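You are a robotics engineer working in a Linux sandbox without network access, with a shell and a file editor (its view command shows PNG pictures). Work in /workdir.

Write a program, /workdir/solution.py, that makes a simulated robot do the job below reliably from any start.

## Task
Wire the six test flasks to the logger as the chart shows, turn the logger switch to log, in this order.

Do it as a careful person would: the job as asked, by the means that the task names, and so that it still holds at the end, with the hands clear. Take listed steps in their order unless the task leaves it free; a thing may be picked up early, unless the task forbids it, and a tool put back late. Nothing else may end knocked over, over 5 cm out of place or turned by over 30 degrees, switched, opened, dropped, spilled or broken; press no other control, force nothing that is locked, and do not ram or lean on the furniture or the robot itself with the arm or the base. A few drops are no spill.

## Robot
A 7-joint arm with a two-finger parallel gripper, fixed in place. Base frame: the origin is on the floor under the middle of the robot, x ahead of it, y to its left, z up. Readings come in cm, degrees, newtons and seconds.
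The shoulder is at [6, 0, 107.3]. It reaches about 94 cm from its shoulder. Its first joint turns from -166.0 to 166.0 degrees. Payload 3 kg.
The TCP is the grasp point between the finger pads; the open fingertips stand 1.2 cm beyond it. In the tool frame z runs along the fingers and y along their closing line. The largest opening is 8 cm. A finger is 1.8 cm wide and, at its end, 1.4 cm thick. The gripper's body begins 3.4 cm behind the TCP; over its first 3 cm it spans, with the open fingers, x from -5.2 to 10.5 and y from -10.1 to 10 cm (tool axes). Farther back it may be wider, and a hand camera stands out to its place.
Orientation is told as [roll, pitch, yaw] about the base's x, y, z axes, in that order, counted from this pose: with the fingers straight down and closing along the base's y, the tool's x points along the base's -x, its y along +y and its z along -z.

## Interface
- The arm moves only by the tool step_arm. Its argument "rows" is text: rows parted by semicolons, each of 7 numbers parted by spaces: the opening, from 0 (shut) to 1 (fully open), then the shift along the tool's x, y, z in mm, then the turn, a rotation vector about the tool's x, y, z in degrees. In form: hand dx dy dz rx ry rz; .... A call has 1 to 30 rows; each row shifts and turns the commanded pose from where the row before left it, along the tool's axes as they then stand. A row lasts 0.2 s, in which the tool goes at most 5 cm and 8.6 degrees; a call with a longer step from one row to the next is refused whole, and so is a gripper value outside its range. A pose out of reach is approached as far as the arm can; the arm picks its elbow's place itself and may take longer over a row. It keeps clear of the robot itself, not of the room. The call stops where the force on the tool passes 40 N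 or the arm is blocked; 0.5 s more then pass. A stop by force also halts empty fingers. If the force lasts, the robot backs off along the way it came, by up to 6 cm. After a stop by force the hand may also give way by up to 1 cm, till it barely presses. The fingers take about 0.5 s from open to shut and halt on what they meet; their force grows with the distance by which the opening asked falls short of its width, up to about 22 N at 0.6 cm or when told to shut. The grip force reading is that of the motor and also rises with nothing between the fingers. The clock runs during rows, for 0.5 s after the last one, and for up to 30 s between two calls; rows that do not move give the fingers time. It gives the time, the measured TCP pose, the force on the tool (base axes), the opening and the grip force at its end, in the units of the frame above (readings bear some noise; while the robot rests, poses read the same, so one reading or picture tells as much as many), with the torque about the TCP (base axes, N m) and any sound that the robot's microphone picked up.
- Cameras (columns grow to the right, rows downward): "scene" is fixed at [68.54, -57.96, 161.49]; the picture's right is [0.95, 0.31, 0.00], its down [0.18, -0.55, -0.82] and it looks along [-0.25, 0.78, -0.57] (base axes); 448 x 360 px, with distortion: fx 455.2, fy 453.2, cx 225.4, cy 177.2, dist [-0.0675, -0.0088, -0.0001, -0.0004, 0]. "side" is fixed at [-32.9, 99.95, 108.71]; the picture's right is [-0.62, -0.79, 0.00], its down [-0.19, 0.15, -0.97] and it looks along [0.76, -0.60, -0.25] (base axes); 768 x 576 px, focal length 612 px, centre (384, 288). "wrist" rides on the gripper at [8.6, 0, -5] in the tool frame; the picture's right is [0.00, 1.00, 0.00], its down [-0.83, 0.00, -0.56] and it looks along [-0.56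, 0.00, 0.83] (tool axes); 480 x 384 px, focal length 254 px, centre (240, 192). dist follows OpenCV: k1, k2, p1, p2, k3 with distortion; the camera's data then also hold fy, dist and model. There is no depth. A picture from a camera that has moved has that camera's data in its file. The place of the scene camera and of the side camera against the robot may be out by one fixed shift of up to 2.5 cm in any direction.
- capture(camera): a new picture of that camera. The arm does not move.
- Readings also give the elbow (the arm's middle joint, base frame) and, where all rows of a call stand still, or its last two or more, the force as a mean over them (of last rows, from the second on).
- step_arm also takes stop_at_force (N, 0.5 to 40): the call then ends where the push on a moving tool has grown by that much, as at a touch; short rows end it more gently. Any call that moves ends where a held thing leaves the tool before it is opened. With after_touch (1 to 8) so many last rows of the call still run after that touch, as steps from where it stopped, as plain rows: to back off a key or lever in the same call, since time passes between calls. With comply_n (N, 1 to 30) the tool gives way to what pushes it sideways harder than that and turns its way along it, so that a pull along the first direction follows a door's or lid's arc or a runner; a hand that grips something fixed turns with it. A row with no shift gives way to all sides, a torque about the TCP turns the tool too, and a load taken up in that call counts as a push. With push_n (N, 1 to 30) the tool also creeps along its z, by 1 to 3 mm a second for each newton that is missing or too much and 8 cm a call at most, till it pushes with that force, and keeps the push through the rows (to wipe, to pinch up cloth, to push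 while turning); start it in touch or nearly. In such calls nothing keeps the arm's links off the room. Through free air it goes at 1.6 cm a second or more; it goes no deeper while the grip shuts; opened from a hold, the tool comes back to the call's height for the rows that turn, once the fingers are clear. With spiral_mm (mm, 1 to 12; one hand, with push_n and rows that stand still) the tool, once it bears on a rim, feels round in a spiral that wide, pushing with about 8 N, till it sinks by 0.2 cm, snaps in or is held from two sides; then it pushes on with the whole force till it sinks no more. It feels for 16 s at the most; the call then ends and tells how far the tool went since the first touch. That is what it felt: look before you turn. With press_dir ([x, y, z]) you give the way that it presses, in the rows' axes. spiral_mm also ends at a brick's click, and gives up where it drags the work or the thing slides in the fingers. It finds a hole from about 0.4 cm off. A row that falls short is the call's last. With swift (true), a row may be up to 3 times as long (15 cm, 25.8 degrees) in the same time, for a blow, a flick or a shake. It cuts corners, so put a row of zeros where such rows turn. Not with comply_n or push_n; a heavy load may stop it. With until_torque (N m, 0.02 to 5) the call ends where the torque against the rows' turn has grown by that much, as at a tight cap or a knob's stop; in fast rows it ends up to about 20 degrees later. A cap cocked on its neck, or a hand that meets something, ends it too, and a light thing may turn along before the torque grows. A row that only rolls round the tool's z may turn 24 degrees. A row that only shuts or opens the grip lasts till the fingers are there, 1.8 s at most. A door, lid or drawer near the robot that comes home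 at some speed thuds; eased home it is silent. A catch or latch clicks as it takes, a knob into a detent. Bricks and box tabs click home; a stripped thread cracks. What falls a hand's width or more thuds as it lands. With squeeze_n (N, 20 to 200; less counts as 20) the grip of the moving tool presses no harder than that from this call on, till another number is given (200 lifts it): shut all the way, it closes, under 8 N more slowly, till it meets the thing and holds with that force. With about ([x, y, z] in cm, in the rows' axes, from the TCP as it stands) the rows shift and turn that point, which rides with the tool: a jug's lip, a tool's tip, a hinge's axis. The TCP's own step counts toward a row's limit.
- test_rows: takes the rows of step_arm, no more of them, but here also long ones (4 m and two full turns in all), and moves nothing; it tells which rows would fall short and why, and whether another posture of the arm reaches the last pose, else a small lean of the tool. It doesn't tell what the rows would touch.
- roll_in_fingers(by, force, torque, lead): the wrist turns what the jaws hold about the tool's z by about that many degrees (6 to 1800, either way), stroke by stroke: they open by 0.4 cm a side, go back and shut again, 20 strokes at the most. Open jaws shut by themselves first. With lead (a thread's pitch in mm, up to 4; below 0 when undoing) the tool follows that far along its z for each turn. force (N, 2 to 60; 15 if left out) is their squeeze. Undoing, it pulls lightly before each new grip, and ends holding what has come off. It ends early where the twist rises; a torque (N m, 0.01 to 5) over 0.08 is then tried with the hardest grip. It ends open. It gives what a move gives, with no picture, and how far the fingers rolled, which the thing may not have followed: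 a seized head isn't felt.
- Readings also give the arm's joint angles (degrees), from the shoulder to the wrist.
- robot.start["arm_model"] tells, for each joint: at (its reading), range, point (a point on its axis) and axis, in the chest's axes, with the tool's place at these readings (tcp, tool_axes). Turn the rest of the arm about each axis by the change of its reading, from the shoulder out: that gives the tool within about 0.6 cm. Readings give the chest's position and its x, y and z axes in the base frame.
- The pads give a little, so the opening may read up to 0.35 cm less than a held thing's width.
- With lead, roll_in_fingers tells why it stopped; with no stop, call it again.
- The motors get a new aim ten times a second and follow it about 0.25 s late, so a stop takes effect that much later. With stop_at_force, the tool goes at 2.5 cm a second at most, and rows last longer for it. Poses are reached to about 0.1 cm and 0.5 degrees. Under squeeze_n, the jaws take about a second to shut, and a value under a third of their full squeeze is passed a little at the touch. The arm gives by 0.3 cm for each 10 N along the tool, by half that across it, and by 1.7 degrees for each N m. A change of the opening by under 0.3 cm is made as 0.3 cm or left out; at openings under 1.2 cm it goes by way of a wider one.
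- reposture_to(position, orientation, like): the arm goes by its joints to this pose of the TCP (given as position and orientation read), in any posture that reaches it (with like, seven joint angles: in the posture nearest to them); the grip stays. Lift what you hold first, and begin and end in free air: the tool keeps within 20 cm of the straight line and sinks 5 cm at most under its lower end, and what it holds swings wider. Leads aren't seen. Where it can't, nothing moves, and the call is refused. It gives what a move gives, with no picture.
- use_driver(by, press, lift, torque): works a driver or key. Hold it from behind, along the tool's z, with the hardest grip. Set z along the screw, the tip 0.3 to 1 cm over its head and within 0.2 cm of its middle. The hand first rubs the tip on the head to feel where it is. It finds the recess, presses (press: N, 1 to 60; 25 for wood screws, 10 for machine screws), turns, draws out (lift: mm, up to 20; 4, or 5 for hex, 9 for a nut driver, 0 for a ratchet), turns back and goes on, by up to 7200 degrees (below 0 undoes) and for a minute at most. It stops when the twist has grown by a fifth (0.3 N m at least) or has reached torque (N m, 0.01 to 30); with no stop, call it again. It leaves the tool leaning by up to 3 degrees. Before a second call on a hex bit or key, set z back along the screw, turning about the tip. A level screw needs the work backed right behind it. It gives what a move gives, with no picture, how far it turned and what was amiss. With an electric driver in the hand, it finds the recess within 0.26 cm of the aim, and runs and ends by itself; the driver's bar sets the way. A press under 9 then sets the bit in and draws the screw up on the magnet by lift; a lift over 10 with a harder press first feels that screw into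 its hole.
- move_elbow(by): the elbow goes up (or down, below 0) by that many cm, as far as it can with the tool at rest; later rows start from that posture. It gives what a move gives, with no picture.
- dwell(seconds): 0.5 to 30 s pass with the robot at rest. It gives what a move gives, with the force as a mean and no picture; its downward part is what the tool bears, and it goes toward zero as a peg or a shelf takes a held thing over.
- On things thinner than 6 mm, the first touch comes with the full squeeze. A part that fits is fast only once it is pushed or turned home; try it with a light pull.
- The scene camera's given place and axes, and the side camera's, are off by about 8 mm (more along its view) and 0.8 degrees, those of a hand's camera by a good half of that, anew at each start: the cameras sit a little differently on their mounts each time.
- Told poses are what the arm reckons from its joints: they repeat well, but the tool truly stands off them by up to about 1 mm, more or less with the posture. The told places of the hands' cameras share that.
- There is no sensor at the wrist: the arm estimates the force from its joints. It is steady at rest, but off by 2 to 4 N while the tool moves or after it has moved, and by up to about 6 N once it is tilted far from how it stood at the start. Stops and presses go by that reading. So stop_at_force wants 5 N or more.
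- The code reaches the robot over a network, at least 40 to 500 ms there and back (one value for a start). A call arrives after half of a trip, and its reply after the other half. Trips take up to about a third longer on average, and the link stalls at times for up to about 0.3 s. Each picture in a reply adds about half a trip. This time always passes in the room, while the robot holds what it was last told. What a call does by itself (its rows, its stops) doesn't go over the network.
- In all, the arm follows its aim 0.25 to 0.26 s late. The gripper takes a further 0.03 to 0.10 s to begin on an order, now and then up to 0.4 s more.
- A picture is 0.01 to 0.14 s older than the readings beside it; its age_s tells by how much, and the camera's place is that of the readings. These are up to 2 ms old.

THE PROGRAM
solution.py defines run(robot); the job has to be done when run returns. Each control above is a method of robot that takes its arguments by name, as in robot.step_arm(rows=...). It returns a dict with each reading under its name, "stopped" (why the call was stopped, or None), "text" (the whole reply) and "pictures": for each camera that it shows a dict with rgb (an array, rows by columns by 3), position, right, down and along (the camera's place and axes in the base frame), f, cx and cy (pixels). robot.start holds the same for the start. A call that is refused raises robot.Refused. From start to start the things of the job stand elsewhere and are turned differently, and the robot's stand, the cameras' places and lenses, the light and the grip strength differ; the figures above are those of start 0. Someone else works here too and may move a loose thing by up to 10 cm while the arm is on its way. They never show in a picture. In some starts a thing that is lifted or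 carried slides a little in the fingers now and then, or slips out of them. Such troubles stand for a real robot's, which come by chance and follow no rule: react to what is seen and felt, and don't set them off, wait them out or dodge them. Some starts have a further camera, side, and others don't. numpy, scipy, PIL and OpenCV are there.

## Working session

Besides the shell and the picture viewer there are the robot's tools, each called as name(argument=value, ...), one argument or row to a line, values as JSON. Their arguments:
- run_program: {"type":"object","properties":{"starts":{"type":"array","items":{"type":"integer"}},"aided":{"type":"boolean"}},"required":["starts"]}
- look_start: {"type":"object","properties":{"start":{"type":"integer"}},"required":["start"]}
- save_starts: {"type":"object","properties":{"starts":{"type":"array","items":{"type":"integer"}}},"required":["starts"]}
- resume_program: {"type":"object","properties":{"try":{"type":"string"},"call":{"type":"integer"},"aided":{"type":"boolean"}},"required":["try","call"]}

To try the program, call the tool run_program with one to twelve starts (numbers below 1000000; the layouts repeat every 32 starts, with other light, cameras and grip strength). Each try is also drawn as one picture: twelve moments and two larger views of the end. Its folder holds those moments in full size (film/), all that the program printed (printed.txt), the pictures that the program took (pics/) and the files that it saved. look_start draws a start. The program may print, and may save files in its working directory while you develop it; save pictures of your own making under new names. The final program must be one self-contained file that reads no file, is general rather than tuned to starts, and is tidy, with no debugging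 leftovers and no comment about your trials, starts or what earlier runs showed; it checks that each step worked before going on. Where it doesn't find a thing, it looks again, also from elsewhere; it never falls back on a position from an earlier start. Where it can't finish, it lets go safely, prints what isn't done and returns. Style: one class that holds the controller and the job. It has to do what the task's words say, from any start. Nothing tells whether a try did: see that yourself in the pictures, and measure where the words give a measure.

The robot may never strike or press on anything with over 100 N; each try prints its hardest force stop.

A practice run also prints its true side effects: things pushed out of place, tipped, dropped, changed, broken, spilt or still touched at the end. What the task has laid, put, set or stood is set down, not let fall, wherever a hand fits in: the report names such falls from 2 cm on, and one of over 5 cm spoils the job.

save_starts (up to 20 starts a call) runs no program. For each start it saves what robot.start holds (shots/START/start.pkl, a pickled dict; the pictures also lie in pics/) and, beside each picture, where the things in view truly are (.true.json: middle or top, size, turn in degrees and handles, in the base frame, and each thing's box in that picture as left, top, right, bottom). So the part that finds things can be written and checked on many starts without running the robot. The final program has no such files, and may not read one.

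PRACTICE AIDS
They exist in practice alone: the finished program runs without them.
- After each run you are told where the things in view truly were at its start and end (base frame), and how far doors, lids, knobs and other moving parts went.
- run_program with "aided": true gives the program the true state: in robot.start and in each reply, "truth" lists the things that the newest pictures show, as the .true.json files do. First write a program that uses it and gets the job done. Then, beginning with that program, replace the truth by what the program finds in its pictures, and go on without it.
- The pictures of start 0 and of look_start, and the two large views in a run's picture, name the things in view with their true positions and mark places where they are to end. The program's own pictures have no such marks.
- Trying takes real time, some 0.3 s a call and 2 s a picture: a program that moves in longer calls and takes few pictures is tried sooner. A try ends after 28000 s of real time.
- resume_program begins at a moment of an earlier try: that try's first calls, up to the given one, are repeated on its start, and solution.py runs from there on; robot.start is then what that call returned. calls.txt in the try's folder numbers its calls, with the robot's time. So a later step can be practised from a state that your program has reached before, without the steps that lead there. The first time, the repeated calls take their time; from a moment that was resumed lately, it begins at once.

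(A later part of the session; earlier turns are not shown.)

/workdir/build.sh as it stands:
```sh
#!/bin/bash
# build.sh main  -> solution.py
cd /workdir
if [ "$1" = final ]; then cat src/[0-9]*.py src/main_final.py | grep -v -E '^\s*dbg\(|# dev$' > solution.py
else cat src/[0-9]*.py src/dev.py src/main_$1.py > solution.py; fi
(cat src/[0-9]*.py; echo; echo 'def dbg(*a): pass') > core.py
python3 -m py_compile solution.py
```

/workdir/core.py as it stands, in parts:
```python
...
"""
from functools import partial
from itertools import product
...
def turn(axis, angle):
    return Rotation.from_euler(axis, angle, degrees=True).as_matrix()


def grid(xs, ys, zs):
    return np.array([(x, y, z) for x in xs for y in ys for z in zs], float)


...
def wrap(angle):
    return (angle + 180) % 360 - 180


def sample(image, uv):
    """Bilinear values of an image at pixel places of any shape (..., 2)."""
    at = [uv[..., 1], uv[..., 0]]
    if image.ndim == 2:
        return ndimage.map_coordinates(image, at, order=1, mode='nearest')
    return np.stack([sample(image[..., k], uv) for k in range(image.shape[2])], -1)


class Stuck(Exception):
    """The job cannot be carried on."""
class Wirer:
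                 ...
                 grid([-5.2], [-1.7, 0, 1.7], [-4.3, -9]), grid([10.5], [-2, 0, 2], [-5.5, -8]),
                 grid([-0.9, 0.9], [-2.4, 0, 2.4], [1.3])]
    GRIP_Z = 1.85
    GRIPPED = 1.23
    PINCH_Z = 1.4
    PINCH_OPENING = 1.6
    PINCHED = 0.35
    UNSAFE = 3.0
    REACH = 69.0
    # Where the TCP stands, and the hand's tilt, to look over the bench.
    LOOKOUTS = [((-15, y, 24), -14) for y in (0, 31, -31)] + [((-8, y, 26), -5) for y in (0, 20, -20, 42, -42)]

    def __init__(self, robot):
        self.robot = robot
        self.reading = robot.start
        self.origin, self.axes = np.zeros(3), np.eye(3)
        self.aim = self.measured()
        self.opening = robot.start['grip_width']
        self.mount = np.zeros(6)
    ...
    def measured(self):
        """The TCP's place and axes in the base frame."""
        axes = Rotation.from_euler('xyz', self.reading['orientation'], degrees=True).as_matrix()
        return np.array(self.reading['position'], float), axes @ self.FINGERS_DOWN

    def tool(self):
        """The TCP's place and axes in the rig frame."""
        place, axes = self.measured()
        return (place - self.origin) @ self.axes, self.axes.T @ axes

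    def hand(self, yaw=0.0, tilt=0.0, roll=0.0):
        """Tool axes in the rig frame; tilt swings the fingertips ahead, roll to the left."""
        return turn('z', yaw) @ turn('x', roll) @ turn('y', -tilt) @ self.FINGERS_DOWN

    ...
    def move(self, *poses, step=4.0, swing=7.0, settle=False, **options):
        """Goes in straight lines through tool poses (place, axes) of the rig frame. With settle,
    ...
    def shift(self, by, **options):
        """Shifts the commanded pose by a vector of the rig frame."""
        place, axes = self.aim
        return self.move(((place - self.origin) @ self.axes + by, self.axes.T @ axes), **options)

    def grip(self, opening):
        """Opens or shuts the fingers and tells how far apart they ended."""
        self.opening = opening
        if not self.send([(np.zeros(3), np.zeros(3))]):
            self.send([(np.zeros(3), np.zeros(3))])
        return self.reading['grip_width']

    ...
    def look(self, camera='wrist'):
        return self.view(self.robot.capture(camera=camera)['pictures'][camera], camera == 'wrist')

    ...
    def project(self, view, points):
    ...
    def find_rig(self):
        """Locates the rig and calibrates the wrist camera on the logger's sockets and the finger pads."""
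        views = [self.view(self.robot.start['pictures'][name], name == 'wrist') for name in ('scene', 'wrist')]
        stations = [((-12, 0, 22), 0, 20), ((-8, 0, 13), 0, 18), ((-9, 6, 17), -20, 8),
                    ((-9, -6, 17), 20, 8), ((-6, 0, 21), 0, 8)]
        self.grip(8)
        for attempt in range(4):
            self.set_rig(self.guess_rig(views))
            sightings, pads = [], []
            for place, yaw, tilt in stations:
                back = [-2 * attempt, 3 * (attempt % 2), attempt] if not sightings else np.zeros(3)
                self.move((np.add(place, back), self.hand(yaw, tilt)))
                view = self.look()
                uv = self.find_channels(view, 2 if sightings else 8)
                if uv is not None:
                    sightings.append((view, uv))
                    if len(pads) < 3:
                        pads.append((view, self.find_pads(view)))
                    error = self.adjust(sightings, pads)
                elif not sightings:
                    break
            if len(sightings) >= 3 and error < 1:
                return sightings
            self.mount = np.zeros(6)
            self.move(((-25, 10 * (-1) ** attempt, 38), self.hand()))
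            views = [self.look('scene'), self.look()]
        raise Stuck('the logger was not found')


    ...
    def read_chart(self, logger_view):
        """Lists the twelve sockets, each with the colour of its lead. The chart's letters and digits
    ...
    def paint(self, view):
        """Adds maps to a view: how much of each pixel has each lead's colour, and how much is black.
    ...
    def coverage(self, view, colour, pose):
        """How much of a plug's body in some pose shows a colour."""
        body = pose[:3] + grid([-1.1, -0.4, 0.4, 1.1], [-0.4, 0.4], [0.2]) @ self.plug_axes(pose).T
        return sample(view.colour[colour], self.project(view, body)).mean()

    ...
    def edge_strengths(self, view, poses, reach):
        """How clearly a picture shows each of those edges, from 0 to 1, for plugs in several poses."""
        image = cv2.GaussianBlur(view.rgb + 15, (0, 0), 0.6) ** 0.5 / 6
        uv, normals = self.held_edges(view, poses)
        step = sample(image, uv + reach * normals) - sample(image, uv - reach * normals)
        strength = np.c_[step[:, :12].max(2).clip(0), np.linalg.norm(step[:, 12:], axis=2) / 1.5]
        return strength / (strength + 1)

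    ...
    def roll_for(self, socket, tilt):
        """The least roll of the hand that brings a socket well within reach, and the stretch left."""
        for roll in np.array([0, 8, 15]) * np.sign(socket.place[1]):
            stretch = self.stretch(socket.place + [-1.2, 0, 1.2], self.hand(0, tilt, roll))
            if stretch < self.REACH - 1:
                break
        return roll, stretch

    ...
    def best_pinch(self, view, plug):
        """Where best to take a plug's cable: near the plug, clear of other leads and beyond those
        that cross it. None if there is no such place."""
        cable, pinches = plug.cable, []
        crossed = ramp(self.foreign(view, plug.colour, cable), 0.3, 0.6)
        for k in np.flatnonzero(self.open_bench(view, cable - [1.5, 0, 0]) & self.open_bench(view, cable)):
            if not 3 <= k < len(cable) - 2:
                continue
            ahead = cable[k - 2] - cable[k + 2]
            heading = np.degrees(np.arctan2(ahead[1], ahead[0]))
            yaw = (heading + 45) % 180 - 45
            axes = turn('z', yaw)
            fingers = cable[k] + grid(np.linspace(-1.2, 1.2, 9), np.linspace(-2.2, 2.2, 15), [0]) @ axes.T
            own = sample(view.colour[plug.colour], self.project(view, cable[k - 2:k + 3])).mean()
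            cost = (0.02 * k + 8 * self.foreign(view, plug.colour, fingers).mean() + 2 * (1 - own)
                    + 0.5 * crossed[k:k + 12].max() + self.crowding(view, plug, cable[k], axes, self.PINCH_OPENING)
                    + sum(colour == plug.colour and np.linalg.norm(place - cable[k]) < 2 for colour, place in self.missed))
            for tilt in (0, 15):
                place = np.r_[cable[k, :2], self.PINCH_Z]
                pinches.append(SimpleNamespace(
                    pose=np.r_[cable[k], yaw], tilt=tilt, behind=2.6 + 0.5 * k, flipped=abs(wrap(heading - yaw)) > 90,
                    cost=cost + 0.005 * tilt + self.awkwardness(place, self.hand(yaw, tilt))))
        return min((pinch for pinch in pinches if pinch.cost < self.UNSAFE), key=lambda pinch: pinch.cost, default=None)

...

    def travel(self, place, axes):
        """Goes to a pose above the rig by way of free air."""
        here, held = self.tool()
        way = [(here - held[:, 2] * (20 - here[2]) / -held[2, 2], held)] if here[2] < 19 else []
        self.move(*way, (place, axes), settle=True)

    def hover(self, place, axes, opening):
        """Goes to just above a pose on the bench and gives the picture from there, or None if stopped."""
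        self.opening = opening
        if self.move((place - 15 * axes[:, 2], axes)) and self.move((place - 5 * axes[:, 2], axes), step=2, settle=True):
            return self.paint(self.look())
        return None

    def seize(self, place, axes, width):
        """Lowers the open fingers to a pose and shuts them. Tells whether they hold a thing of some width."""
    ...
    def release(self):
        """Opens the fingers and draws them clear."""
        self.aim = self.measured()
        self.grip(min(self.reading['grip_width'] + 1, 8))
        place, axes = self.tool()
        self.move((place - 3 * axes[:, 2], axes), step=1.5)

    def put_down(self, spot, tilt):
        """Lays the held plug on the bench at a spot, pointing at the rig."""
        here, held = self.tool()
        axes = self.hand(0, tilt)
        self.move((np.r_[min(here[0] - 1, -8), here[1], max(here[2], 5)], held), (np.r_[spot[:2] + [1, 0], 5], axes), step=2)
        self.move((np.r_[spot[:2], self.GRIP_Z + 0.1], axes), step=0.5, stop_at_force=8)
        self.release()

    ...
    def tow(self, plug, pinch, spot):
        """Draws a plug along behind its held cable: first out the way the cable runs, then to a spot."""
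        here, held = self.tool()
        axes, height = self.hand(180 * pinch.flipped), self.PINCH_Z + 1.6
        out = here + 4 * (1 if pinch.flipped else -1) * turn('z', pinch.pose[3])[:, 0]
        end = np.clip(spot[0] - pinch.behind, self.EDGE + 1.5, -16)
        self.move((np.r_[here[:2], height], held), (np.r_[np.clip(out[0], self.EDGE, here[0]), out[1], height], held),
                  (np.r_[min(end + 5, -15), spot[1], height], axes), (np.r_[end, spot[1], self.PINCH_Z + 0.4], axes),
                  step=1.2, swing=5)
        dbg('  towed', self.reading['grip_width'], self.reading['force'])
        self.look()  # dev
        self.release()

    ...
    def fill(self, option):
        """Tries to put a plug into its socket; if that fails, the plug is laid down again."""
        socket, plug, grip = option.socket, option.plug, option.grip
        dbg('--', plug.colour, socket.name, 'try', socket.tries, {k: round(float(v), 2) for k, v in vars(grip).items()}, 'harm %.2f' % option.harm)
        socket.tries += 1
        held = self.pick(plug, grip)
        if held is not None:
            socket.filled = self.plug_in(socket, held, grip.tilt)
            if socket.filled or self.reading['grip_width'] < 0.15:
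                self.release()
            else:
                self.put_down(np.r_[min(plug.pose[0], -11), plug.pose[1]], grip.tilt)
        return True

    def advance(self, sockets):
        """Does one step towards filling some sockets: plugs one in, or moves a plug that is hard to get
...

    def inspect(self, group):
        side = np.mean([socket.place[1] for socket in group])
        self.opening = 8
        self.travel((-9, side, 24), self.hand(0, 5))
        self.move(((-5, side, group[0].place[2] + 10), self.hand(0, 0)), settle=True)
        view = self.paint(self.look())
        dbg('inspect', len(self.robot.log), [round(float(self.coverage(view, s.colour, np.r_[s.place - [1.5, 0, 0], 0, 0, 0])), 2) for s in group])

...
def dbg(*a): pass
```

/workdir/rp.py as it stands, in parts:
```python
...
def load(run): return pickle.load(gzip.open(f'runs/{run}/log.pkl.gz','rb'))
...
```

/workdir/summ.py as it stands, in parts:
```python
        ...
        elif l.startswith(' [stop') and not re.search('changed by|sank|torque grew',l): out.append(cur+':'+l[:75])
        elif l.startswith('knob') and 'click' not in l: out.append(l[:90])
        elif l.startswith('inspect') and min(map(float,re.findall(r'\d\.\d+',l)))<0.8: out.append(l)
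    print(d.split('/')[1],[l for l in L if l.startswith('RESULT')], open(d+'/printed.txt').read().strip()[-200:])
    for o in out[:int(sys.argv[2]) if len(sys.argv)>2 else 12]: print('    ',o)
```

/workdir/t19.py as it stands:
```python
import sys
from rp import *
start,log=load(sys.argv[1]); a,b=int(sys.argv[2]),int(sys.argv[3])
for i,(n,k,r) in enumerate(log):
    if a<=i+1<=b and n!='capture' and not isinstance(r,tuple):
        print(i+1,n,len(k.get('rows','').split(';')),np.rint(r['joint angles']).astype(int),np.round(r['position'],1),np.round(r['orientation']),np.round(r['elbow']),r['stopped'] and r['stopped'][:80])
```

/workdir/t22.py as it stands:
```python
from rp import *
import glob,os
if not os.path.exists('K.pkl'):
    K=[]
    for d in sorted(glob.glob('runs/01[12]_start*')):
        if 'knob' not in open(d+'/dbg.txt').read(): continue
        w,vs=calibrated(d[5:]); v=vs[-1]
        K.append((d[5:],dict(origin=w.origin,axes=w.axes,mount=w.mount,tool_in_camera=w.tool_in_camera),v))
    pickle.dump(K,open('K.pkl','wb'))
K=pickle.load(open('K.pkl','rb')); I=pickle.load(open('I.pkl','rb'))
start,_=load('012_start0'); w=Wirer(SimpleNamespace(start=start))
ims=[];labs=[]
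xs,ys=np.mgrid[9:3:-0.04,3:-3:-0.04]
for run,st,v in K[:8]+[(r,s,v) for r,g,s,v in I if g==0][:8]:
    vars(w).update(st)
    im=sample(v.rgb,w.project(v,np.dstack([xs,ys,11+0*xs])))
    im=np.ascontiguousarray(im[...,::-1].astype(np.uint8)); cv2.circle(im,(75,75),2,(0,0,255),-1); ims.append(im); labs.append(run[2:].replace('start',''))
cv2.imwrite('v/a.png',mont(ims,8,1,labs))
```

View /workdir/v/a.png

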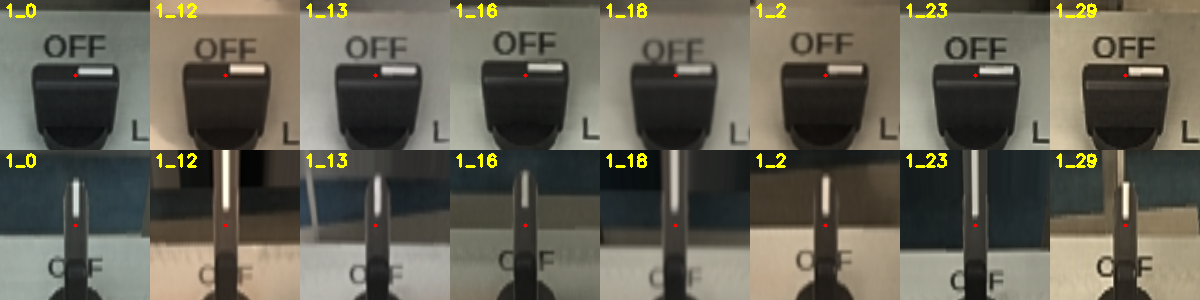

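```bash
cd /workdir; python3 - <<'E'
p='src/10_motion.py'; s=open(p).read()
s+='''
    def straighten(self, place, axes):
        """Brings the arm back to the posture with the elbow on top, if it has strayed from that or from a
        pose in free air. The camera's calibration holds for that posture."""
        if abs(self.reading['joint angles'][2]) < 30 and np.linalg.norm(self.tool()[0] - place) < 1:
            return
        place = self.origin + self.axes @ place
        angles = Rotation.from_matrix(self.axes @ axes @ self.FINGERS_DOWN).as_euler('xyz', degrees=True)
        bearing = np.degrees(np.arctan2(place[1], place[0] - self.SHOULDER[0]))
        dbg('  straighten', len(self.robot.log), np.rint(self.reading['joint angles']))
        with suppress(self.robot.Refused):
            self.reading = self.robot.reposture_to(position=place.tolist(), orientation=angles.tolist(),
                                                   like=[bearing, 10, 0, 130, 0, 50, wrap(bearing - angles[2])])
            self.aim = self.measured()
        dbg('    ->', np.rint(self.reading['joint angles']), self.measured()[0] - place)

    def travel(self, place, axes):
        """Goes to a pose above the rig by way of free air."""
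        here, held = self.tool()
        way = [(here - held[:, 2] * (20 - here[2]) / -held[2, 2], held)] if here[2] < 19 else []
        if self.move(*way, (place, axes), settle=True):
            self.straighten(place, axes)
'''
open(p,'w').write(s)

p='src/00_head.py'; s=open(p).read()
s=s.replace("from functools import partial","from contextlib import suppress\nfrom functools import partial")
s=s.replace("    REACH = 69.0\n","    REACH = 69.0\n    YAWS = (-50.0, 165.0)\n")
open(p,'w').write(s)

p='src/30_rig.py'; s=open(p).read()
s=s.replace("""                self.move((np.add(place, back), self.hand(yaw, tilt)))
                view = self.look()
""","""                self.move((np.add(place, back), self.hand(yaw, tilt)))
                if not sightings:
                    self.straighten(np.add(place, back), self.hand(yaw, tilt))
                view = self.look()
""")
open(p,'w').write(s)

p='src/50_plan.py'; s=open(p).read()
s=s.replace("""            yaw = (heading + 45) % 180 - 45
""","""            flipped = heading < self.YAWS[0]
            yaw = min(heading + 180 * flipped, self.YAWS[1])
""").replace("flipped=abs(wrap(heading - yaw)) > 90,","flipped=flipped,")
open(p,'w').write(s)

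p='src/60_job.py'; s=open(p).read()
a=s.index("    def travel"); b=s.index("    def hover")
s=s[:a]+s[b:]
s=s.replace("self.hand(180 * pinch.flipped)","self.hand(self.YAWS[1] * pinch.flipped)")
a=s.index("    def inspect")
s=s[:a]+'''    def standing_out(self, view, socket):
        """How far the plug in a socket stands out from its home, or None if no plug of the right colour shows."""
        outs = np.arange(-0.3, 1.8, 0.05)
        poses = np.c_[socket.place - grid(self.PLUG[0] + outs, [0], [0]), np.zeros((len(outs), 3))]
        sleeve = self.edge_strengths(view, poses, 1.5)[:, :12].mean(1)
        best = sleeve.argmax()
        dbg('    %s out %.2f sleeve %.2f cover %.2f' % (socket.name, outs[best], sleeve[best], self.coverage(view, socket.colour, poses[best])), '#v')
        if sleeve[best] > (0.3 if socket.colour == 'white' else 0.15) and self.coverage(view, socket.colour, poses[best]) > 0.5:
            return outs[best]
        return None

    def press_home(self, socket, out):
        """Takes hold of a plug that stands out of its socket and pushes it in."""
        place = socket.place + [-2 - out, 0, self.GRIP_Z - self.PLUG[2]]
        axes = self.hand(0, 12, self.roll_for(socket, 12)[0])
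        dbg('  PRESS', socket.name, out)
        if self.hover(place, axes, 2.4) and self.seize(place, axes, self.GRIPPED):
            self.shift([out + 0.9, 0, 0], step=0.2, stop_at_force=20)
        self.release()

    def inspect(self, sockets):
        """Looks at some neighbouring sockets to learn which of them are filled. Those that do not seem
        so are looked at from other sides as well."""
        for aside in (0, 4, -4):
            place = np.mean([socket.place for socket in sockets], 0) + [-5, aside, 10]
            self.opening = 8
            self.travel((-9, place[1], 24), self.hand(0, 5))
            self.move((place, self.hand()), settle=True)
            view = self.paint(self.look())
            for socket in sockets:
                out = self.standing_out(view, socket)
                socket.filled = out is not None and out < 0.7
                if out is not None and not socket.filled:
                    self.press_home(socket, out)
            sockets = [socket for socket in sockets if not socket.filled]
            dbg('inspect', len(self.robot.log), 'EMPTY' * bool(sockets), *[socket.name for socket in sockets])
            if not sockets:
                return

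    def wire(self):
        """Fills the logger's sockets, then those of each rack of flasks, and checks them all."""
        groups = [[socket for socket in self.sockets if round(socket.place[1] / 30) == side] for side in (0, 1, -1)]
        for tries in (4, 7, 10):
            for group in groups:
                while sockets := [socket for socket in group if not socket.filled and socket.tries < tries]:
                    self.advance(sockets)
            for group in groups:
                self.inspect(group)
            dbg('RESULT', [socket.name for socket in self.sockets if not socket.filled], 'tries', sum(socket.tries for socket in self.sockets), 'moves', sum(self.moves.values()))
            if all(socket.filled for socket in self.sockets):
                return
        raise Stuck('not every plug could be put in')

    def knob_angle(self):
        """Where the white mark on the knob points: 0 is OFF and -90 is LOG."""
        self.opening = 8
        self.travel((0, 0, 21), self.hand())
        view, angles = self.look(), np.arange(-135, 46, 3)
        lines = grid(np.linspace(0.4, 1.3, 7), [-0.35, 0, 0.35], [0]) @ turn('z', angles[:, None]).transpose(0, 2, 1)
        points = self.KNOB + grid([-0.2, -0.1, 0, 0.1, 0.2], [-0.1, 0, 0.1], [0])[:, None, None] + lines
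        grey = sample(view.grey, self.project(view, points)).reshape(-1, len(angles), 7, 3)
        ridge = (grey[..., 1] - grey[..., ::2].max(-1)).mean(-1).max(0)
        dbg('knob at', len(self.robot.log), angles[ridge.argmax()], ridge.max())
        return angles[ridge.argmax()]

    def turn_knob(self, start):
        """Turns the knob clockwise from an angle to its stop. The hand leans away from the chart behind it."""
        def pose(angle, up=0):
            return self.KNOB + [-0.2 - 0.18 * up, 0, up], turn('y', -10) @ self.hand(angle)

        self.opening = 3
        self.move(pose(start, 10), pose(start, 3))
        self.move(pose(start), step=0.6, stop_at_force=8, settle=True)
        if 0.7 < self.grip(0) < 1.6:
            self.move(*(pose(angle) for angle in np.arange(start - 6, -97, -6)), until_torque=0.6)
        dbg('knob', self.reading.get('heard'), self.reading['grip_width'], self.reading['force'], self.reading['moment'], self.reading['joint angles'])
        self.release()

    def switch_to_log(self):
        for attempt in range(4):
            angle = self.knob_angle()
            if abs(angle + 90) < 12:
                return
            if attempt < 3:
                self.turn_knob(angle if angle < -10 else 0)
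        raise Stuck('the switch did not turn')

    def let_go(self):
        """Lays down whatever the fingers hold."""
        if self.opening == 0:
            here = self.tool()[0]
            if here[0] < 0 and self.reading['grip_width'] > 0.15:
                self.put_down(np.r_[-14, here[1]], 12)
            else:
                self.release()

    def work(self):
        """Does the whole job and draws the hand clear."""
        try:
            self.sockets = self.read_chart(self.find_rig()[1][0])
            self.wire()
            self.switch_to_log()
            print('All six flasks are wired and the logger is switched to LOG.')
        except (Stuck, self.robot.Refused) as trouble:
            left = [f'{socket.colour} plug in {socket.name}' for socket in self.sockets if not socket.filled]
            print(f'Stopped: {trouble}. Not done:', ', '.join((left if self.sockets else ['wiring']) + ['switch to LOG']))
        if self.sockets:
            with suppress(self.robot.Refused):
                self.let_go()
                self.travel((-15, 0, 28), self.hand())
'''
s=s.replace('''            if socket.filled or self.reading['grip_width'] < 0.15:
                self.release()
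            else:
''','''            if socket.filled:
                self.release()
            elif self.reading['grip_width'] < 0.15:
                self.release()
                self.inspect([socket])
            else:
''')
open(p,'w').write(s)
p='summ.py'; s=open(p).read()
s=s.replace("elif l.startswith('knob') and 'click' not in l","elif l.startswith('knob') and 'click' not in l and not re.match(r'knob at \\d+ (-?[036]|-90|-87|-93) ',l)")
s=s.replace("and min(map(float,re.findall(r'\\d\\.\\d+',l)))<0.8","and 'EMPTY' in l")
s=s.replace("open(d+'/printed.txt').read().strip()[-200:])","open(d+'/printed.txt').read().strip()[-200:].replace('All six flasks are wired and the logger is switched to LOG.','ok'))")
open(p,'w').write(s)
E
./build.sh job; cat > t23.py <<'E'
from rp import *
import core
core.dbg=print
K=pickle.load(open('K.pkl','rb')); I=pickle.load(open('I.pkl','rb'))
start,_=load('012_start0'); w=Wirer(SimpleNamespace(start=start,log=[]))
w.travel=lambda *a:None
o=[]
core.dbg=lambda *a:o.append('%d/%d'%a[2:])
for run,st,v in K+[(r,s,v) for r,g,s,v in I if g==0]:
    vars(w).update(st); w.look=lambda:v; w.knob_angle()
print(o)
E
python3 t23.py
```

```text
['-90/131', '-96/118', '-93/99', '-93/103', '-93/80', '-87/82', '-90/125', '-81/113', '-63/64', '-87/123', '-90/70', '-93/87', '-90/119', '-93/76', '-90/118', '-84/75', '-135/0', '-3/144', '0/163', '3/144', '0/100', '3/128', '0/158', '0/131', '0/171', '3/144', '3/161', '-9/137', '-3/121', '0/99', '0/131', '0/163', '0/109', '-135/0']
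```

```bash
cd /workdir; sed -i 's/for run,st,v in K\[:8\]+.*/for run,st,v in K[7:]:/' t22.py; python3 t22.py; grep knob runs/011_start30/dbg.txt
```

```text
knob 0.99 None 1.15 [0.2, 2.7, -1.3] [-0.14, 0.42, -0.18] [6.6, -4.5, -61.7] [-42.5, 52.7, 61.1, 113.1, -68.5, 49.7, 117.4]
```

View /workdir/v/a.png

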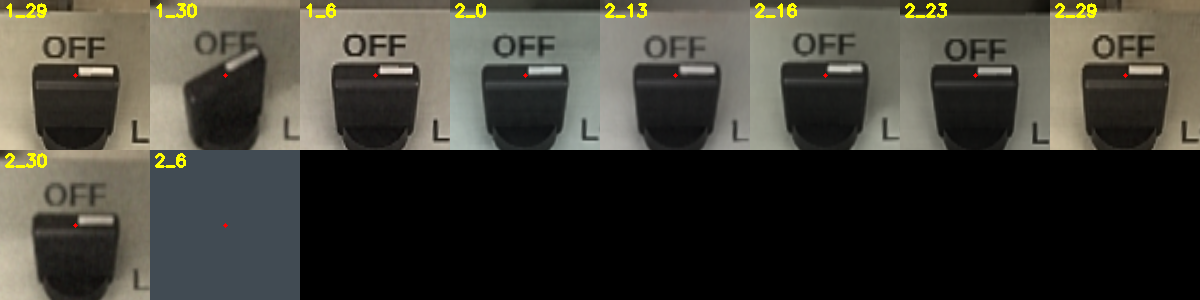

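```bash
cd /workdir; python3 - <<'E'
p='src/60_job.py'; s=open(p).read()
s=s.replace("grid(np.linspace(0.4, 1.3, 7), [-0.35, 0, 0.35], [0])","grid(np.linspace(0.3, 1.4, 7), [-0.22, 0, 0.22], [0])")
s=s.replace("grid([-0.2, -0.1, 0, 0.1, 0.2], [-0.1, 0, 0.1], [0])","grid(*[np.linspace(-0.3, 0.3, 13)] * 2, [0])")
s=s.replace("self.travel((0, 0, 21), self.hand())","self.travel((2, 0, 23), self.hand())")
open(p,'w').write(s)
E
./build.sh job; python3 t23.py
```

```text
['-90/134', '-90/145', '-90/106', '-90/114', '-90/80', '-90/95', '-90/150', '-90/184', '-60/74', '-93/154', '-90/124', '-90/95', '-90/125', '-90/123', '-90/138', '-90/81', '-135/0', '0/154', '0/171', '0/148', '-3/105', '0/112', '0/159', '0/141', '-3/180', '0/143', '0/177', '0/147', '0/122', '0/109', '0/135', '-3/181', '0/110', '-135/0']
```

run_program(
  starts=[38,45,33,35,36,37,40,42],
)

```text
start 38: the program ran to its end; ended at 549 s after 275 calls; force stops 0; side effects: none; picture: runs/013_start38/film.png
truly, at the start (base frame, cm): red lead middle [-0.2, 55.9, 73.2]; red plug middle [-2.4, 80.1, 73.6], turned -49.0 degrees; red plug middle [23.5, 50.3, 73.6], turned -49.0 degrees; yellow lead middle [2.5, 57.3, 73.2]; yellow plug middle [1.2, 76.5, 73.6], turned -50.0 degrees; yellow plug middle [21.2, 52.7, 73.6], turned -50.0 degrees; green lead middle [11.5, 59.1, 73.3]; green plug middle [4.4, 71.3, 73.6], turned -23.0 degrees; green plug middle [25.3, 62.4, 73.6], turned -23.0 degrees; blue lead middle [27.3, 28.7, 73.5]; blue plug middle [41.3, 28.6, 73.6], turned -36.0 degrees; blue plug middle [23.1, 42.6, 73.6], turned -34.0 degrees; white lead middle [34.5, 23.8, 73.3]; white plug middle [51.4, 18.9, 73.6], turned -44.0 degrees; white plug middle [33.8, 44.2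, 73.6], turned -48.0 degrees; orange lead middle [36.4, 23.3, 73.3]
truly, at the end (base frame, cm): red lead middle [7.6, 61.6, 77.3]; red plug middle [8.1, 81.6, 88.0], turned -45.0 degrees; red plug middle [29.9, 59.6, 77.0], turned -45.0 degrees; yellow lead middle [16.0, 59.2, 78.3]; yellow plug middle [14.1, 75.6, 88.0], turned -45.0 degrees; yellow plug middle [32.8, 56.8, 77.0], turned -45.0 degrees; green lead middle [16.3, 60.5, 79.8]; green plug middle [20.1, 69.6, 88.0], turned -45.0 degrees; green plug middle [27.2, 62.5, 77.0], turned -45.0 degrees; blue lead middle [39.6, 37.5, 79.4]; blue plug middle [48.4, 41.3, 88.0], turned -45.0 degrees; blue plug middle [41.3, 48.4, 77.0], turned -45.0 degrees; white lead middle [37.4, 37.3, 78.3]; white plug middle [54.4, 35.3, 88.0], turned -45.0 degrees; white plug middle [35.6, 54.0, 77.0], turned -45.0 degrees; orange lead middle [40.7, 32.0, 78.0]
All six flasks are wired and the logger is switched to LOG.

start 45: the program ran to its end; ended at 429 s after 255 calls; force stops 0; side effects: none; picture: runs/013_start45/film.png
truly, at the start (base frame, cm): red lead middle [-0.9, 53.5, 73.2]; red plug middle [-3.1, 77.7, 73.6], turned -49.0 degrees; red plug middle [22.8, 47.8, 73.6], turned -49.0 degrees; yellow lead middle [-2.6, 44.8, 72.4]; yellow plug middle [1.3, 63.8, 73.7], turned -62.0 degrees; yellow plug middle [14.0, 35.4, 73.6], turned -66.0 degrees; green lead middle [2.8, 58.1, 73.3]; green plug middle [0.1, 72.1, 73.6], turned -43.0 degrees; green plug middle [16.8, 56.7, 73.6], turned -43.0 degrees; blue lead middle [32.7, 23.7, 73.3]; blue plug middle [46.7, 21.3, 73.6], turned -46.0 degrees; blue plug middle [31.0, 37.8, 73.6], turned -46.0 degrees; white lead middle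 [30.6, 19.9, 73.3]; white plug middle [50.2, 18.4, 73.6], turned -42.0 degrees; white plug middle [26.4, 37.9, 73.7], turned -45.0 degrees; orange lead middle [29.2, 23.3, 73.3]
truly, at the end (base frame, cm): red lead middle [4.2, 58.0, 77.2]; red plug middle [4.5, 78.1, 88.0], turned -45.0 degrees; red plug middle [26.4, 56.1, 77.0], turned -45.0 degrees; yellow lead middle [12.6, 57.4, 77.5]; yellow plug middle [10.4, 72.0, 88.0], turned -45.0 degrees; yellow plug middle [29.3, 53.3, 77.0], turned -45.0 degrees; green lead middle [12.9, 57.1, 79.6]; green plug middle [16.5, 66.0, 88.0], turned -45.0 degrees; green plug middle [23.6, 59.0, 77.0], turned -45.0 degrees; blue lead middle [36.1, 33.7, 80.0]; blue plug middle [44.8, 37.7, 88.0], turned -45.0 degrees; blue plug middle [37.7, 44.7, 77.0], turned -44.0 degrees; white lead middle [34.5, 33.3, 78.4]; white plug middle [50.8, 31.7, 88.0], turned -45.0 degrees; white plug middle [32.1, 50.5, 77.0], turned -45.0 degrees; orange lead middle [40.7, 23.3, 78.0]
All six flasks are wired and the logger is switched to LOG.

start 33: the program ran to its end; ended at 437 s after 257 calls; force stops 0; side effects: none; picture: runs/013_start33/film.png
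truly, at the start (base frame, cm): red lead middle [36.9, 24.9, 72.1]; red plug middle [52.6, 43.2, 73.6], turned -95.0 degrees; red plug middle [49.2, 3.9, 73.6], turned -95.0 degrees; yellow lead middle [46.9, 25.3, 73.3]; yellow plug middle [58.4, 38.3, 73.6], turned -102.0 degrees; yellow plug middle [58.1, 7.6, 73.6], turned -106.0 degrees; green lead middle [46.0, 23.2, 73.4]; green plug middle [55.1, 33.3, 73.6], turned -96.0 degrees; green plug middle [54.1, 11.7, 73.7], turned -93.0 degrees; blue lead middle [46.3, -24.1, 73.4]; blue plug middle [57.3, -33.0, 73.6], turned -75.0 degrees; blue plug middle [51.8, -11.2, 73.7], turned -76.0 degrees; white lead middle [46.4, -22.0, 73.3]; white plug middle [55.7, -39.0, 73.6], turned -103.0 degrees; white plug middle [59.9, -8.2, 73.6], turned -96.0 degrees; orange lead middle [38.1, -25.4, 72.8]
truly, at the end (base frame, cm): red lead middle [49.0, 22.9, 77.3]; red plug middle [63.4, 37.0, 88.0], turned -90.0 degrees; red plug middle [63.4, 6.0, 77.0], turned -90.0 degrees; yellow lead middle [53.0, 16.4, 77.8]; yellow plug middle [63.4, 28.5, 88.0], turned -90.0 degrees; yellow plug middle [63.4, 2.0, 77.0], turned -90.0 degrees; green lead middle [53.9, 15.9, 80.5]; green plug middle [63.4, 20.0, 88.0], turned -90.0 degrees; green plug middle [63.4, 10.0, 77.0], turned -90.0 degrees; blue lead middle [53.9, -15.9, 80.4]; blue plug middle [63.4, -20.0, 88.0], turned -90.0 degrees; blue plug middle [63.4, -10.0, 77.0], turned -90.0 degrees; white lead middle [53.2, -16.2, 77.6]; white plug middle [63.4, -28.5, 88.0], turned -90.0 degrees; white plug middle [63.4, -2.0, 77.0], turned -90.0 degrees; orange lead middle [49.0, -23.1, 77.2]
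All six flasks are wired and the logger is switched to LOG.

start 35: the program ran to its end; ended at 387 s after 230 calls; force stops 1, the hardest at 40 N; side effects: none; picture: runs/013_start35/film.png
truly, at the start (base frame, cm): red lead middle [37.9, 29.9, 72.9]; red plug middle [49.1, 51.5, 73.6], turned -82.0 degrees; red plug middle [54.7, 12.4, 73.6], turned -82.0 degrees; yellow lead middle [45.3, 33.7, 73.2]; yellow plug middle [58.2, 48.0, 73.6], turned -96.0 degrees; yellow plug middle [55.0, 17.1, 73.6], turned -96.0 degrees; green lead middle [47.2, 34.2, 73.3]; green plug middle [57.3, 44.1, 73.6], turned -99.0 degrees; green plug middle [53.7, 21.7, 73.6], turned -99.0 degrees; blue lead middle [46.8, -13.9, 73.3]; blue plug middle [54.7, -25.4, 73.6], turned -90.0 degrees; blue plug middle [55.9, -2.6, 73.6], turned -90.0 degrees; white lead middle [47.0, -13.7, 73.2]; white plug middle [57.9, -29.4, 73.6], turned -92.0 degrees; white plug middle [58.9, 1.4, 73.6], turned -89.0 degrees; orange lead middle [38.7, -16.6, 73.1]
truly, at the end (base frame, cm): red lead middle [51.7, 30.4, 77.3]; red plug middle [63.4, 47.0, 88.0], turned -90.0 degrees; red plug middle [63.4, 16.0, 77.0], turned -90.0 degrees; yellow lead middle [52.9, 24.9, 78.2]; yellow plug middle [63.4, 38.5, 88.0], turned -89.0 degrees; yellow plug middle [63.4, 12.0, 77.0], turned -90.0 degrees; green lead middle [54.7, 26.9, 79.3]; green plug middle [63.4, 30.0, 88.0], turned -90.0 degrees; green plug middle [63.4, 20.0, 77.0], turned -90.0 degrees; blue lead middle [54.4, -6.4, 79.6]; blue plug middle [63.4, -10.0, 88.0], turned -90.0 degrees; blue plug middle [63.4, 0.0, 77.0], turned -90.0 degrees; white lead middle [53.4, -5.9, 78.1]; white plug middle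 [63.4, -18.5, 88.0], turned -90.0 degrees; white plug middle [63.4, 8.0, 77.0], turned -90.0 degrees; orange lead middle [49.2, -12.7, 77.0]
All six flasks are wired and the logger is switched to LOG.

start 36: the program ran to its end; ended at 412 s after 242 calls; force stops 0; side effects: none; picture: runs/013_start36/film.png
truly, at the start (base frame, cm): red lead middle [16.7, 53.2, 73.2]; red plug middle [11.3, 77.0, 73.6], turned -42.0 degrees; red plug middle [40.9, 50.7, 73.6], turned -42.0 degrees; yellow lead middle [19.3, 59.3, 73.3]; yellow plug middle [16.7, 77.9, 73.6], turned -46.0 degrees; yellow plug middle [38.5, 55.8, 73.6], turned -48.0 degrees; green lead middle [18.0, 61.3, 73.4]; green plug middle [20.8, 74.8, 73.6], turned -66.0 degrees; green plug middle [30.7, 55.3, 73.7], turned -64.0 degrees; blue lead middle [52.3, 26.7, 73.3]; blue plug middle [66.3, 24.2, 73.6], turned -47.0 degrees; blue plug middle [50.8, 40.7, 73.6], turned -47.0 degrees; white lead middle [50.8, 27.7, 73.2]; white plug middle [68.8, 21.0, 73.6], turned -56.0 degrees; white plug middle [51.6, 46.8, 73.6], turned -56.0 degrees; orange lead middle [51.2, 27.0, 73.2]
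truly, at the end (base frame, cm): red lead middle [22.8, 60.6, 77.3]; red plug middle [22.2, 81.6, 88.0], turned -46.0 degrees; red plug middle [44.1, 59.7, 77.0], turned -45.0 degrees; yellow lead middle [29.7, 59.7, 77.5]; yellow plug middle [28.2, 75.6, 88.0], turned -44.0 degrees; yellow plug middle [47.0, 56.9, 77.0], turned -45.0 degrees; green lead middle [30.5, 59.9, 80.5]; green plug middle [34.2, 69.6, 88.0], turned -45.0 degrees; green plug middle [41.3, 62.5, 77.0], turned -45.0 degrees; blue lead middle [53.6, 37.5, 79.6]; blue plug middle [62.5, 41.3, 88.0], turned -45.0 degrees; blue plug middle [55.4, 48.4, 77.0], turned -45.0 degrees; white lead middle [52.5, 37.1, 78.0]; white plug middle [68.5, 35.3, 88.0], turned -45.0 degrees; white plug middle [49.8, 54.0, 77.0], turned -45.0 degrees; orange lead middle [53.7, 29.7, 77.3]
All six flasks are wired and the logger is switched to LOG.

start 37: the program ran to its end; ended at 1003 s after 485 calls; force stops 0; side effects: none; picture: runs/013_start37/film.png
truly, at the start (base frame, cm): red lead middle [16.9, 58.0, 73.4]; red plug middle [14.7, 82.6, 73.6], turned -49.0 degrees; red plug middle [40.1, 52.5, 73.6], turned -50.0 degrees; yellow lead middle [20.5, 52.0, 73.2]; yellow plug middle [22.4, 71.1, 73.6], turned -59.0 degrees; yellow plug middle [38.4, 44.5, 73.6], turned -62.0 degrees; green lead middle [17.1, 55.0, 73.5]; green plug middle [15.1, 69.5, 73.6], turned -42.0 degrees; green plug middle [30.5, 52.8, 73.6], turned -42.0 degrees; blue lead middle [48.2, 24.5, 73.5]; blue plug middle [62.0, 21.9, 73.7], turned -47.0 degrees; blue plug middle [46.8, 38.8, 73.7], turned -46.0 degrees; white lead middle [50.9, 29.2, 73.2]; white plug middle [69.5, 24.1, 73.6], turned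 -52.0 degrees; white plug middle [50.2, 48.4, 73.6], turned -52.0 degrees; orange lead middle [49.2, 25.7, 73.3]
truly, at the end (base frame, cm): red lead middle [22.9, 63.2, 77.3]; red plug middle [22.2, 81.6, 88.0], turned -45.0 degrees; red plug middle [44.1, 59.7, 77.0], turned -45.0 degrees; yellow lead middle [29.0, 59.7, 77.9]; yellow plug middle [28.2, 75.6, 88.0], turned -45.0 degrees; yellow plug middle [47.0, 56.9, 77.0], turned -45.0 degrees; green lead middle [30.5, 59.9, 80.4]; green plug middle [34.2, 69.6, 88.0], turned -45.0 degrees; green plug middle [41.3, 62.5, 77.0], turned -45.0 degrees; blue lead middle [54.9, 28.5, 78.7]; blue plug middle [62.5, 41.2, 88.0], turned -44.0 degrees; blue plug middle [42.9, 23.1, 73.7], turned 70.0 degrees; white lead middle [53.0, 37.8, 76.7]; white plug middle [68.4, 35.3, 88.0], turned -46.0 degrees; white plug middle [49.8, 54.0, 77.0], turned -45.0 degrees; orange lead middle [55.0, 29.6, 76.9]
Stopped: not every plug could be put in. Not done: blue plug in channel 6, switch to LOG

start 40: the program ran to its end; ended at 455 s after 243 calls; force stops 0; side effects: none; picture: runs/013_start40/film.png
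truly, at the start (base frame, cm): red lead middle [13.1, 45.8, 73.3]; red plug middle [8.6, 69.8, 73.6], turned -39.0 degrees; red plug middle [36.6, 41.9, 73.6], turned -44.0 degrees; yellow lead middle [15.4, 37.7, 73.2]; yellow plug middle [14.9, 57.0, 73.7], turned -53.0 degrees; yellow plug middle [34.0, 32.5, 73.6], turned -52.0 degrees; green lead middle [21.6, 52.1, 73.3]; green plug middle [19.9, 63.4, 73.6], turned -43.0 degrees; green plug middle [36.6, 48.0, 73.6], turned -43.0 degrees; blue lead middle [50.0, 14.3, 73.5]; blue plug middle [63.3, 16.7, 73.6], turned -24.0 degrees; blue plug middle [44.4, 27.5, 73.7], turned -27.0 degrees; white lead middle [47.8, 19.7, 73.2]; white plug middle [66.1, 13.3, 73.6], turned -58.0 degrees; white plug middle [48.7, 39.0, 73.6], turned -56.0 degrees; orange lead middle [44.0, 9.8, 72.7]
truly, at the end (base frame, cm): red lead middle [18.9, 53.1, 77.6]; red plug middle [18.7, 71.0, 88.0], turned -45.0 degrees; red plug middle [40.6, 49.1, 77.0], turned -45.0 degrees; yellow lead middle [25.7, 48.5, 78.1]; yellow plug middle [24.7, 65.0, 88.0], turned -45.0 degrees; yellow plug middle [43.4, 46.2, 77.0], turned -45.0 degrees; green lead middle [25.6, 52.2, 81.2]; green plug middle [30.7, 59.0, 88.0], turned -45.0 degrees; green plug middle [37.8, 51.9, 77.0], turned -45.0 degrees; blue lead middle [50.0, 26.9, 79.7]; blue plug middle [59.0, 30.7, 88.0], turned -45.0 degrees; blue plug middle [51.9, 37.8, 77.0], turned -45.0 degrees; white lead middle [48.4, 26.6, 78.2]; white plug middle [65.0, 24.7, 88.0], turned -45.0 degrees; white plug middle [46.2, 43.4, 77.0], turned -45.0 degrees; orange lead middle [51.5, 19.2, 76.6]
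All six flasks are wired and the logger is switched to LOG.

start 42: the program ran to its end; ended at 453 s after 256 calls; force stops 0; side effects: none; picture: runs/013_start42/film.png
truly, at the start (base frame, cm): red lead middle [0.7, 50.8, 73.2]; red plug middle [0.7, 75.1, 73.6], turned -54.0 degrees; red plug middle [23.8, 43.1, 73.6], turned -54.0 degrees; yellow lead middle [5.3, 51.8, 73.3]; yellow plug middle [2.0, 71.3, 73.6], turned -40.0 degrees; yellow plug middle [24.5, 48.9, 73.6], turned -49.0 degrees; green lead middle [5.5, 50.4, 73.4]; green plug middle [1.9, 64.2, 73.6], turned -36.0 degrees; green plug middle [19.6, 50.1, 73.6], turned -38.0 degrees; blue lead middle [32.3, 22.9, 73.5]; blue plug middle [46.2, 16.6, 73.7], turned -72.0 degrees; blue plug middle [34.4, 35.4, 73.6], turned -72.0 degrees; white lead middle [36.8, 19.4, 73.2]; white plug middle [55.2, 17.0, 73.6], turned -38.0 degrees; white plug middle [33.0, 38.2, 73.6], turned -45.0 degrees; orange lead middle [29.6, 17.4, 72.9]
truly, at the end (base frame, cm): red lead middle [7.5, 54.9, 77.3]; red plug middle [8.1, 74.5, 88.0], turned -45.0 degrees; red plug middle [30.0, 52.6, 77.0], turned -45.0 degrees; yellow lead middle [14.8, 52.9, 79.0]; yellow plug middle [14.0, 68.5, 88.0], turned -45.0 degrees; yellow plug middle [32.8, 49.8, 77.0], turned -45.0 degrees; green lead middle [16.6, 52.8, 79.9]; green plug middle [20.1, 62.5, 88.0], turned -45.0 degrees; green plug middle [27.2, 55.4, 77.0], turned -45.0 degrees; blue lead middle [39.1, 30.4, 79.9]; blue plug middle [48.4, 34.2, 88.0], turned -45.0 degrees; blue plug middle [41.3, 41.3, 77.0], turned -45.0 degrees; white lead middle [37.8, 29.8, 78.9]; white plug middle [54.4, 28.2, 88.0], turned -45.0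 degrees; white plug middle [35.6, 47.0, 77.0], turned -45.0 degrees; orange lead middle [39.0, 23.3, 77.2]
All six flasks are wired and the logger is switched to LOG.
```

```bash
cd /workdir; python3 summ.py 013 22 | cut -c1-170; grep -h -A1 straighten runs/013_start45/dbg.txt | head -12
```

```text
013_start33 ['RESULT [] tries 12 moves 3'] ok
     @49 TOW red [-15.91 3.89 -5.7 ] [-20. 1.] [-19.99 4.3 -5.7 ] 4.1 0.19 0.76
     @78 PARK blue [-13.25 -11.13 15.71] [-10. -15.] 0.08 0.25
     @90 PARK orange [-13.5 -5.13 2.22] [-17. -1.] 0.27 0.34
013_start35 ['RESULT [] tries 12 moves 1'] ok
     @64 PARK yellow [-10.12 7.22 -5.11] [-19. 5.] 0.09 0.7
     @197 orange F t0: [stop #225] 16: F at 40 N (the
013_start36 ['RESULT [] tries 12 moves 2'] ok
     @19 PARK orange [-3.2 -4.03 -4.03] [-16. -2.] 0.41 0.3
     @77 PARK red [-10.24 1.98 3.03] [-15. 0.] 0.08 0.09
013_start37 ["RESULT ['channel 6'] tries 13 moves 7", "RESULT ['channel 6'] tries 19 moves 7", "RESULT ['channel 6'] tries 22 moves 7"] Stopped: not every plug could be p
     @64 PARK orange [-7.26 -2.19 -0.36] [-21. 5.] 0.11 0.3
     @151 red A t0 cost 0.51
     @206 TOW blue [ -9.47 -33.76 -66.94] [-11. -29.] [-12.09 -28.27 117.56] 6.1 0.72 4.66
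     TOW blue: BAD GRIP 0.0 -0.04
     @215 TOW blue [ -4.05 -32.58 -23.37] [-10. -32.] [-9.7 -9.56 38.13] 29.6 1.09 1.01
     TOW blue: BAD GRIP 0.0 -0.03
     @224 TOW blue [ -4.07 -32.58 -23.21] [-10. -32.] [-7.91 -8.51 27.79] 31.6 1.17 1.0
     TOW blue: BAD GRIP 0.0 -0.01
     @233 TOW blue [ -4.16 -32.55 -23.26] [-10. -33.] [-6.03 -7.8 19.74] 33.6 1.37 0.96
     TOW blue: BAD GRIP 0.0 0.12
     @242 blue D t0 cost 0.98
     @242 blue D t0: hover 245 None None
     @247 TOW blue [ -3.87 -33.38 -38.34] [-10. -33.] [-13.63 -13.71 59.15] 24.1 1.18 5.42
     @261 TOW blue [ -9.62 -22.17 79.54] [-10. -33.] [-20.15 -32.47 9.81] 16.6 0.78 3.27
     inspect 289 EMPTY channel 6
     inspect 292 EMPTY channel 6
     inspect 295 EMPTY channel 6
     @318 UNSEEN blue [78, 72, 1]
     @335 UNSEEN blue [78, 71, 1]
     @352 UNSEEN blue [79, 72, 1]
     @369 UNSEEN blue [78, 67, 1]
     @386 UNSEEN blue [79, 69, 1]
013_start38 ['RESULT [] tries 12 moves 4'] ok
     @19 TOW green [-2.96 11.21 19.22] [-10. 16.] [-6.71 9.6 19.22] 4.1 0.08 0.85
     @46 blue 6 t0: SPIRAL [ 0.07 -0.14 -0.07] [0.6, -1.2, -1.4] snap
     @63 PARK orange [-10.96 -2.81 8.04] [-16. -1.] 0.15 0.17
     @105 PARK red [-12.85 4.04 -4.15] [-16. 0.] 0.16 0.06
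     @163 green C t0: SPIRAL [-0.37 -0.13 0.24] [1.1, -1.7, 1.6] None
     @184 red A t0: SPIRAL [ 0.34 -0.17 0.06] [0.8, 1.2, 1.6] snap
     @230 TOW blue [-15.04 -26.15 -6.37] [-11. -30.] [-19.12 -25.8 -9.37] 4.1 0.07 0.72
013_start40 ['RESULT [] tries 12 moves 2'] ok
     @65 PARK blue [-14.1 -11.97 18.75] [-11. -16.] 0.15 1.28
     @77 TOW orange [-12.96 -4.35 3.21] [-17. -1.] [-17.54 -4.3 0.21] 4.6 0.29 0.75
013_start42 ['RESULT [] tries 12 moves 3'] ok
     @35 PARK blue [-10.67 -9.12 -26.71] [-10. -14.] 1.01 0.76
     PARK blue: BAD GRIP 2.15 0.87
     @43 PARK red [-12.72 3.75 -10.16] [-18. 3.] 0.22 0.49
     @87 PARK white [-9.55 -6.26 0.97] [-17. 4.] 0.62 0.76
     @162 yellow B t0: SPIRAL [ 0.28 0.02 -0.01] [-2.1, -3.1, -2.3] snap
013_start45 ['RESULT [] tries 12 moves 3'] ok
     @96 TOW orange [ -3.07 -6.16 -31.5 ] [-10. -20.] [-11.76 -1.1 -30. ] 10.1 0.59 3.14
     @200 TOW blue [-14.19 -27.55 -24.62] [-10. -31.] [-18.38 -25.68 -35.84] 4.6 0.11 0.7
     TOW blue: BAD GRIP 0.0 0.31
     @209 TOW blue [-16.01 -29.25 -44.98] [-12. -34.] [-20.32 -25.07 116.02] 6.1 0.14 1.21
  straighten 63 [ 35.  -2.  33. 135.   8.  60.  18.]
    -> [ 59.  -2.  10. 134.   7.  60.  19.] [ 0.03  0.01 -0.01]
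--
  straighten 79 [ 37.  -2.  31. 135.   7.  60.  18.]
    -> [ 59.  -2.   9. 134.   6.  60.  19.] [ 0.05 -0.02  0.01]
--
  straighten 107 [ 27.  -2.  41. 135.   8.  60.  18.]
    -> [ 52.  -2.  16. 134.   7.  60.  19.] [-0.05  0.05  0.06]
--
  straighten 123 [ 56.  36.  46.  94. -16.  69.  59.]
    -> [86. 28.  8. 93.  7. 68. 46.] [-0.03 -0.    0.02]
--
```

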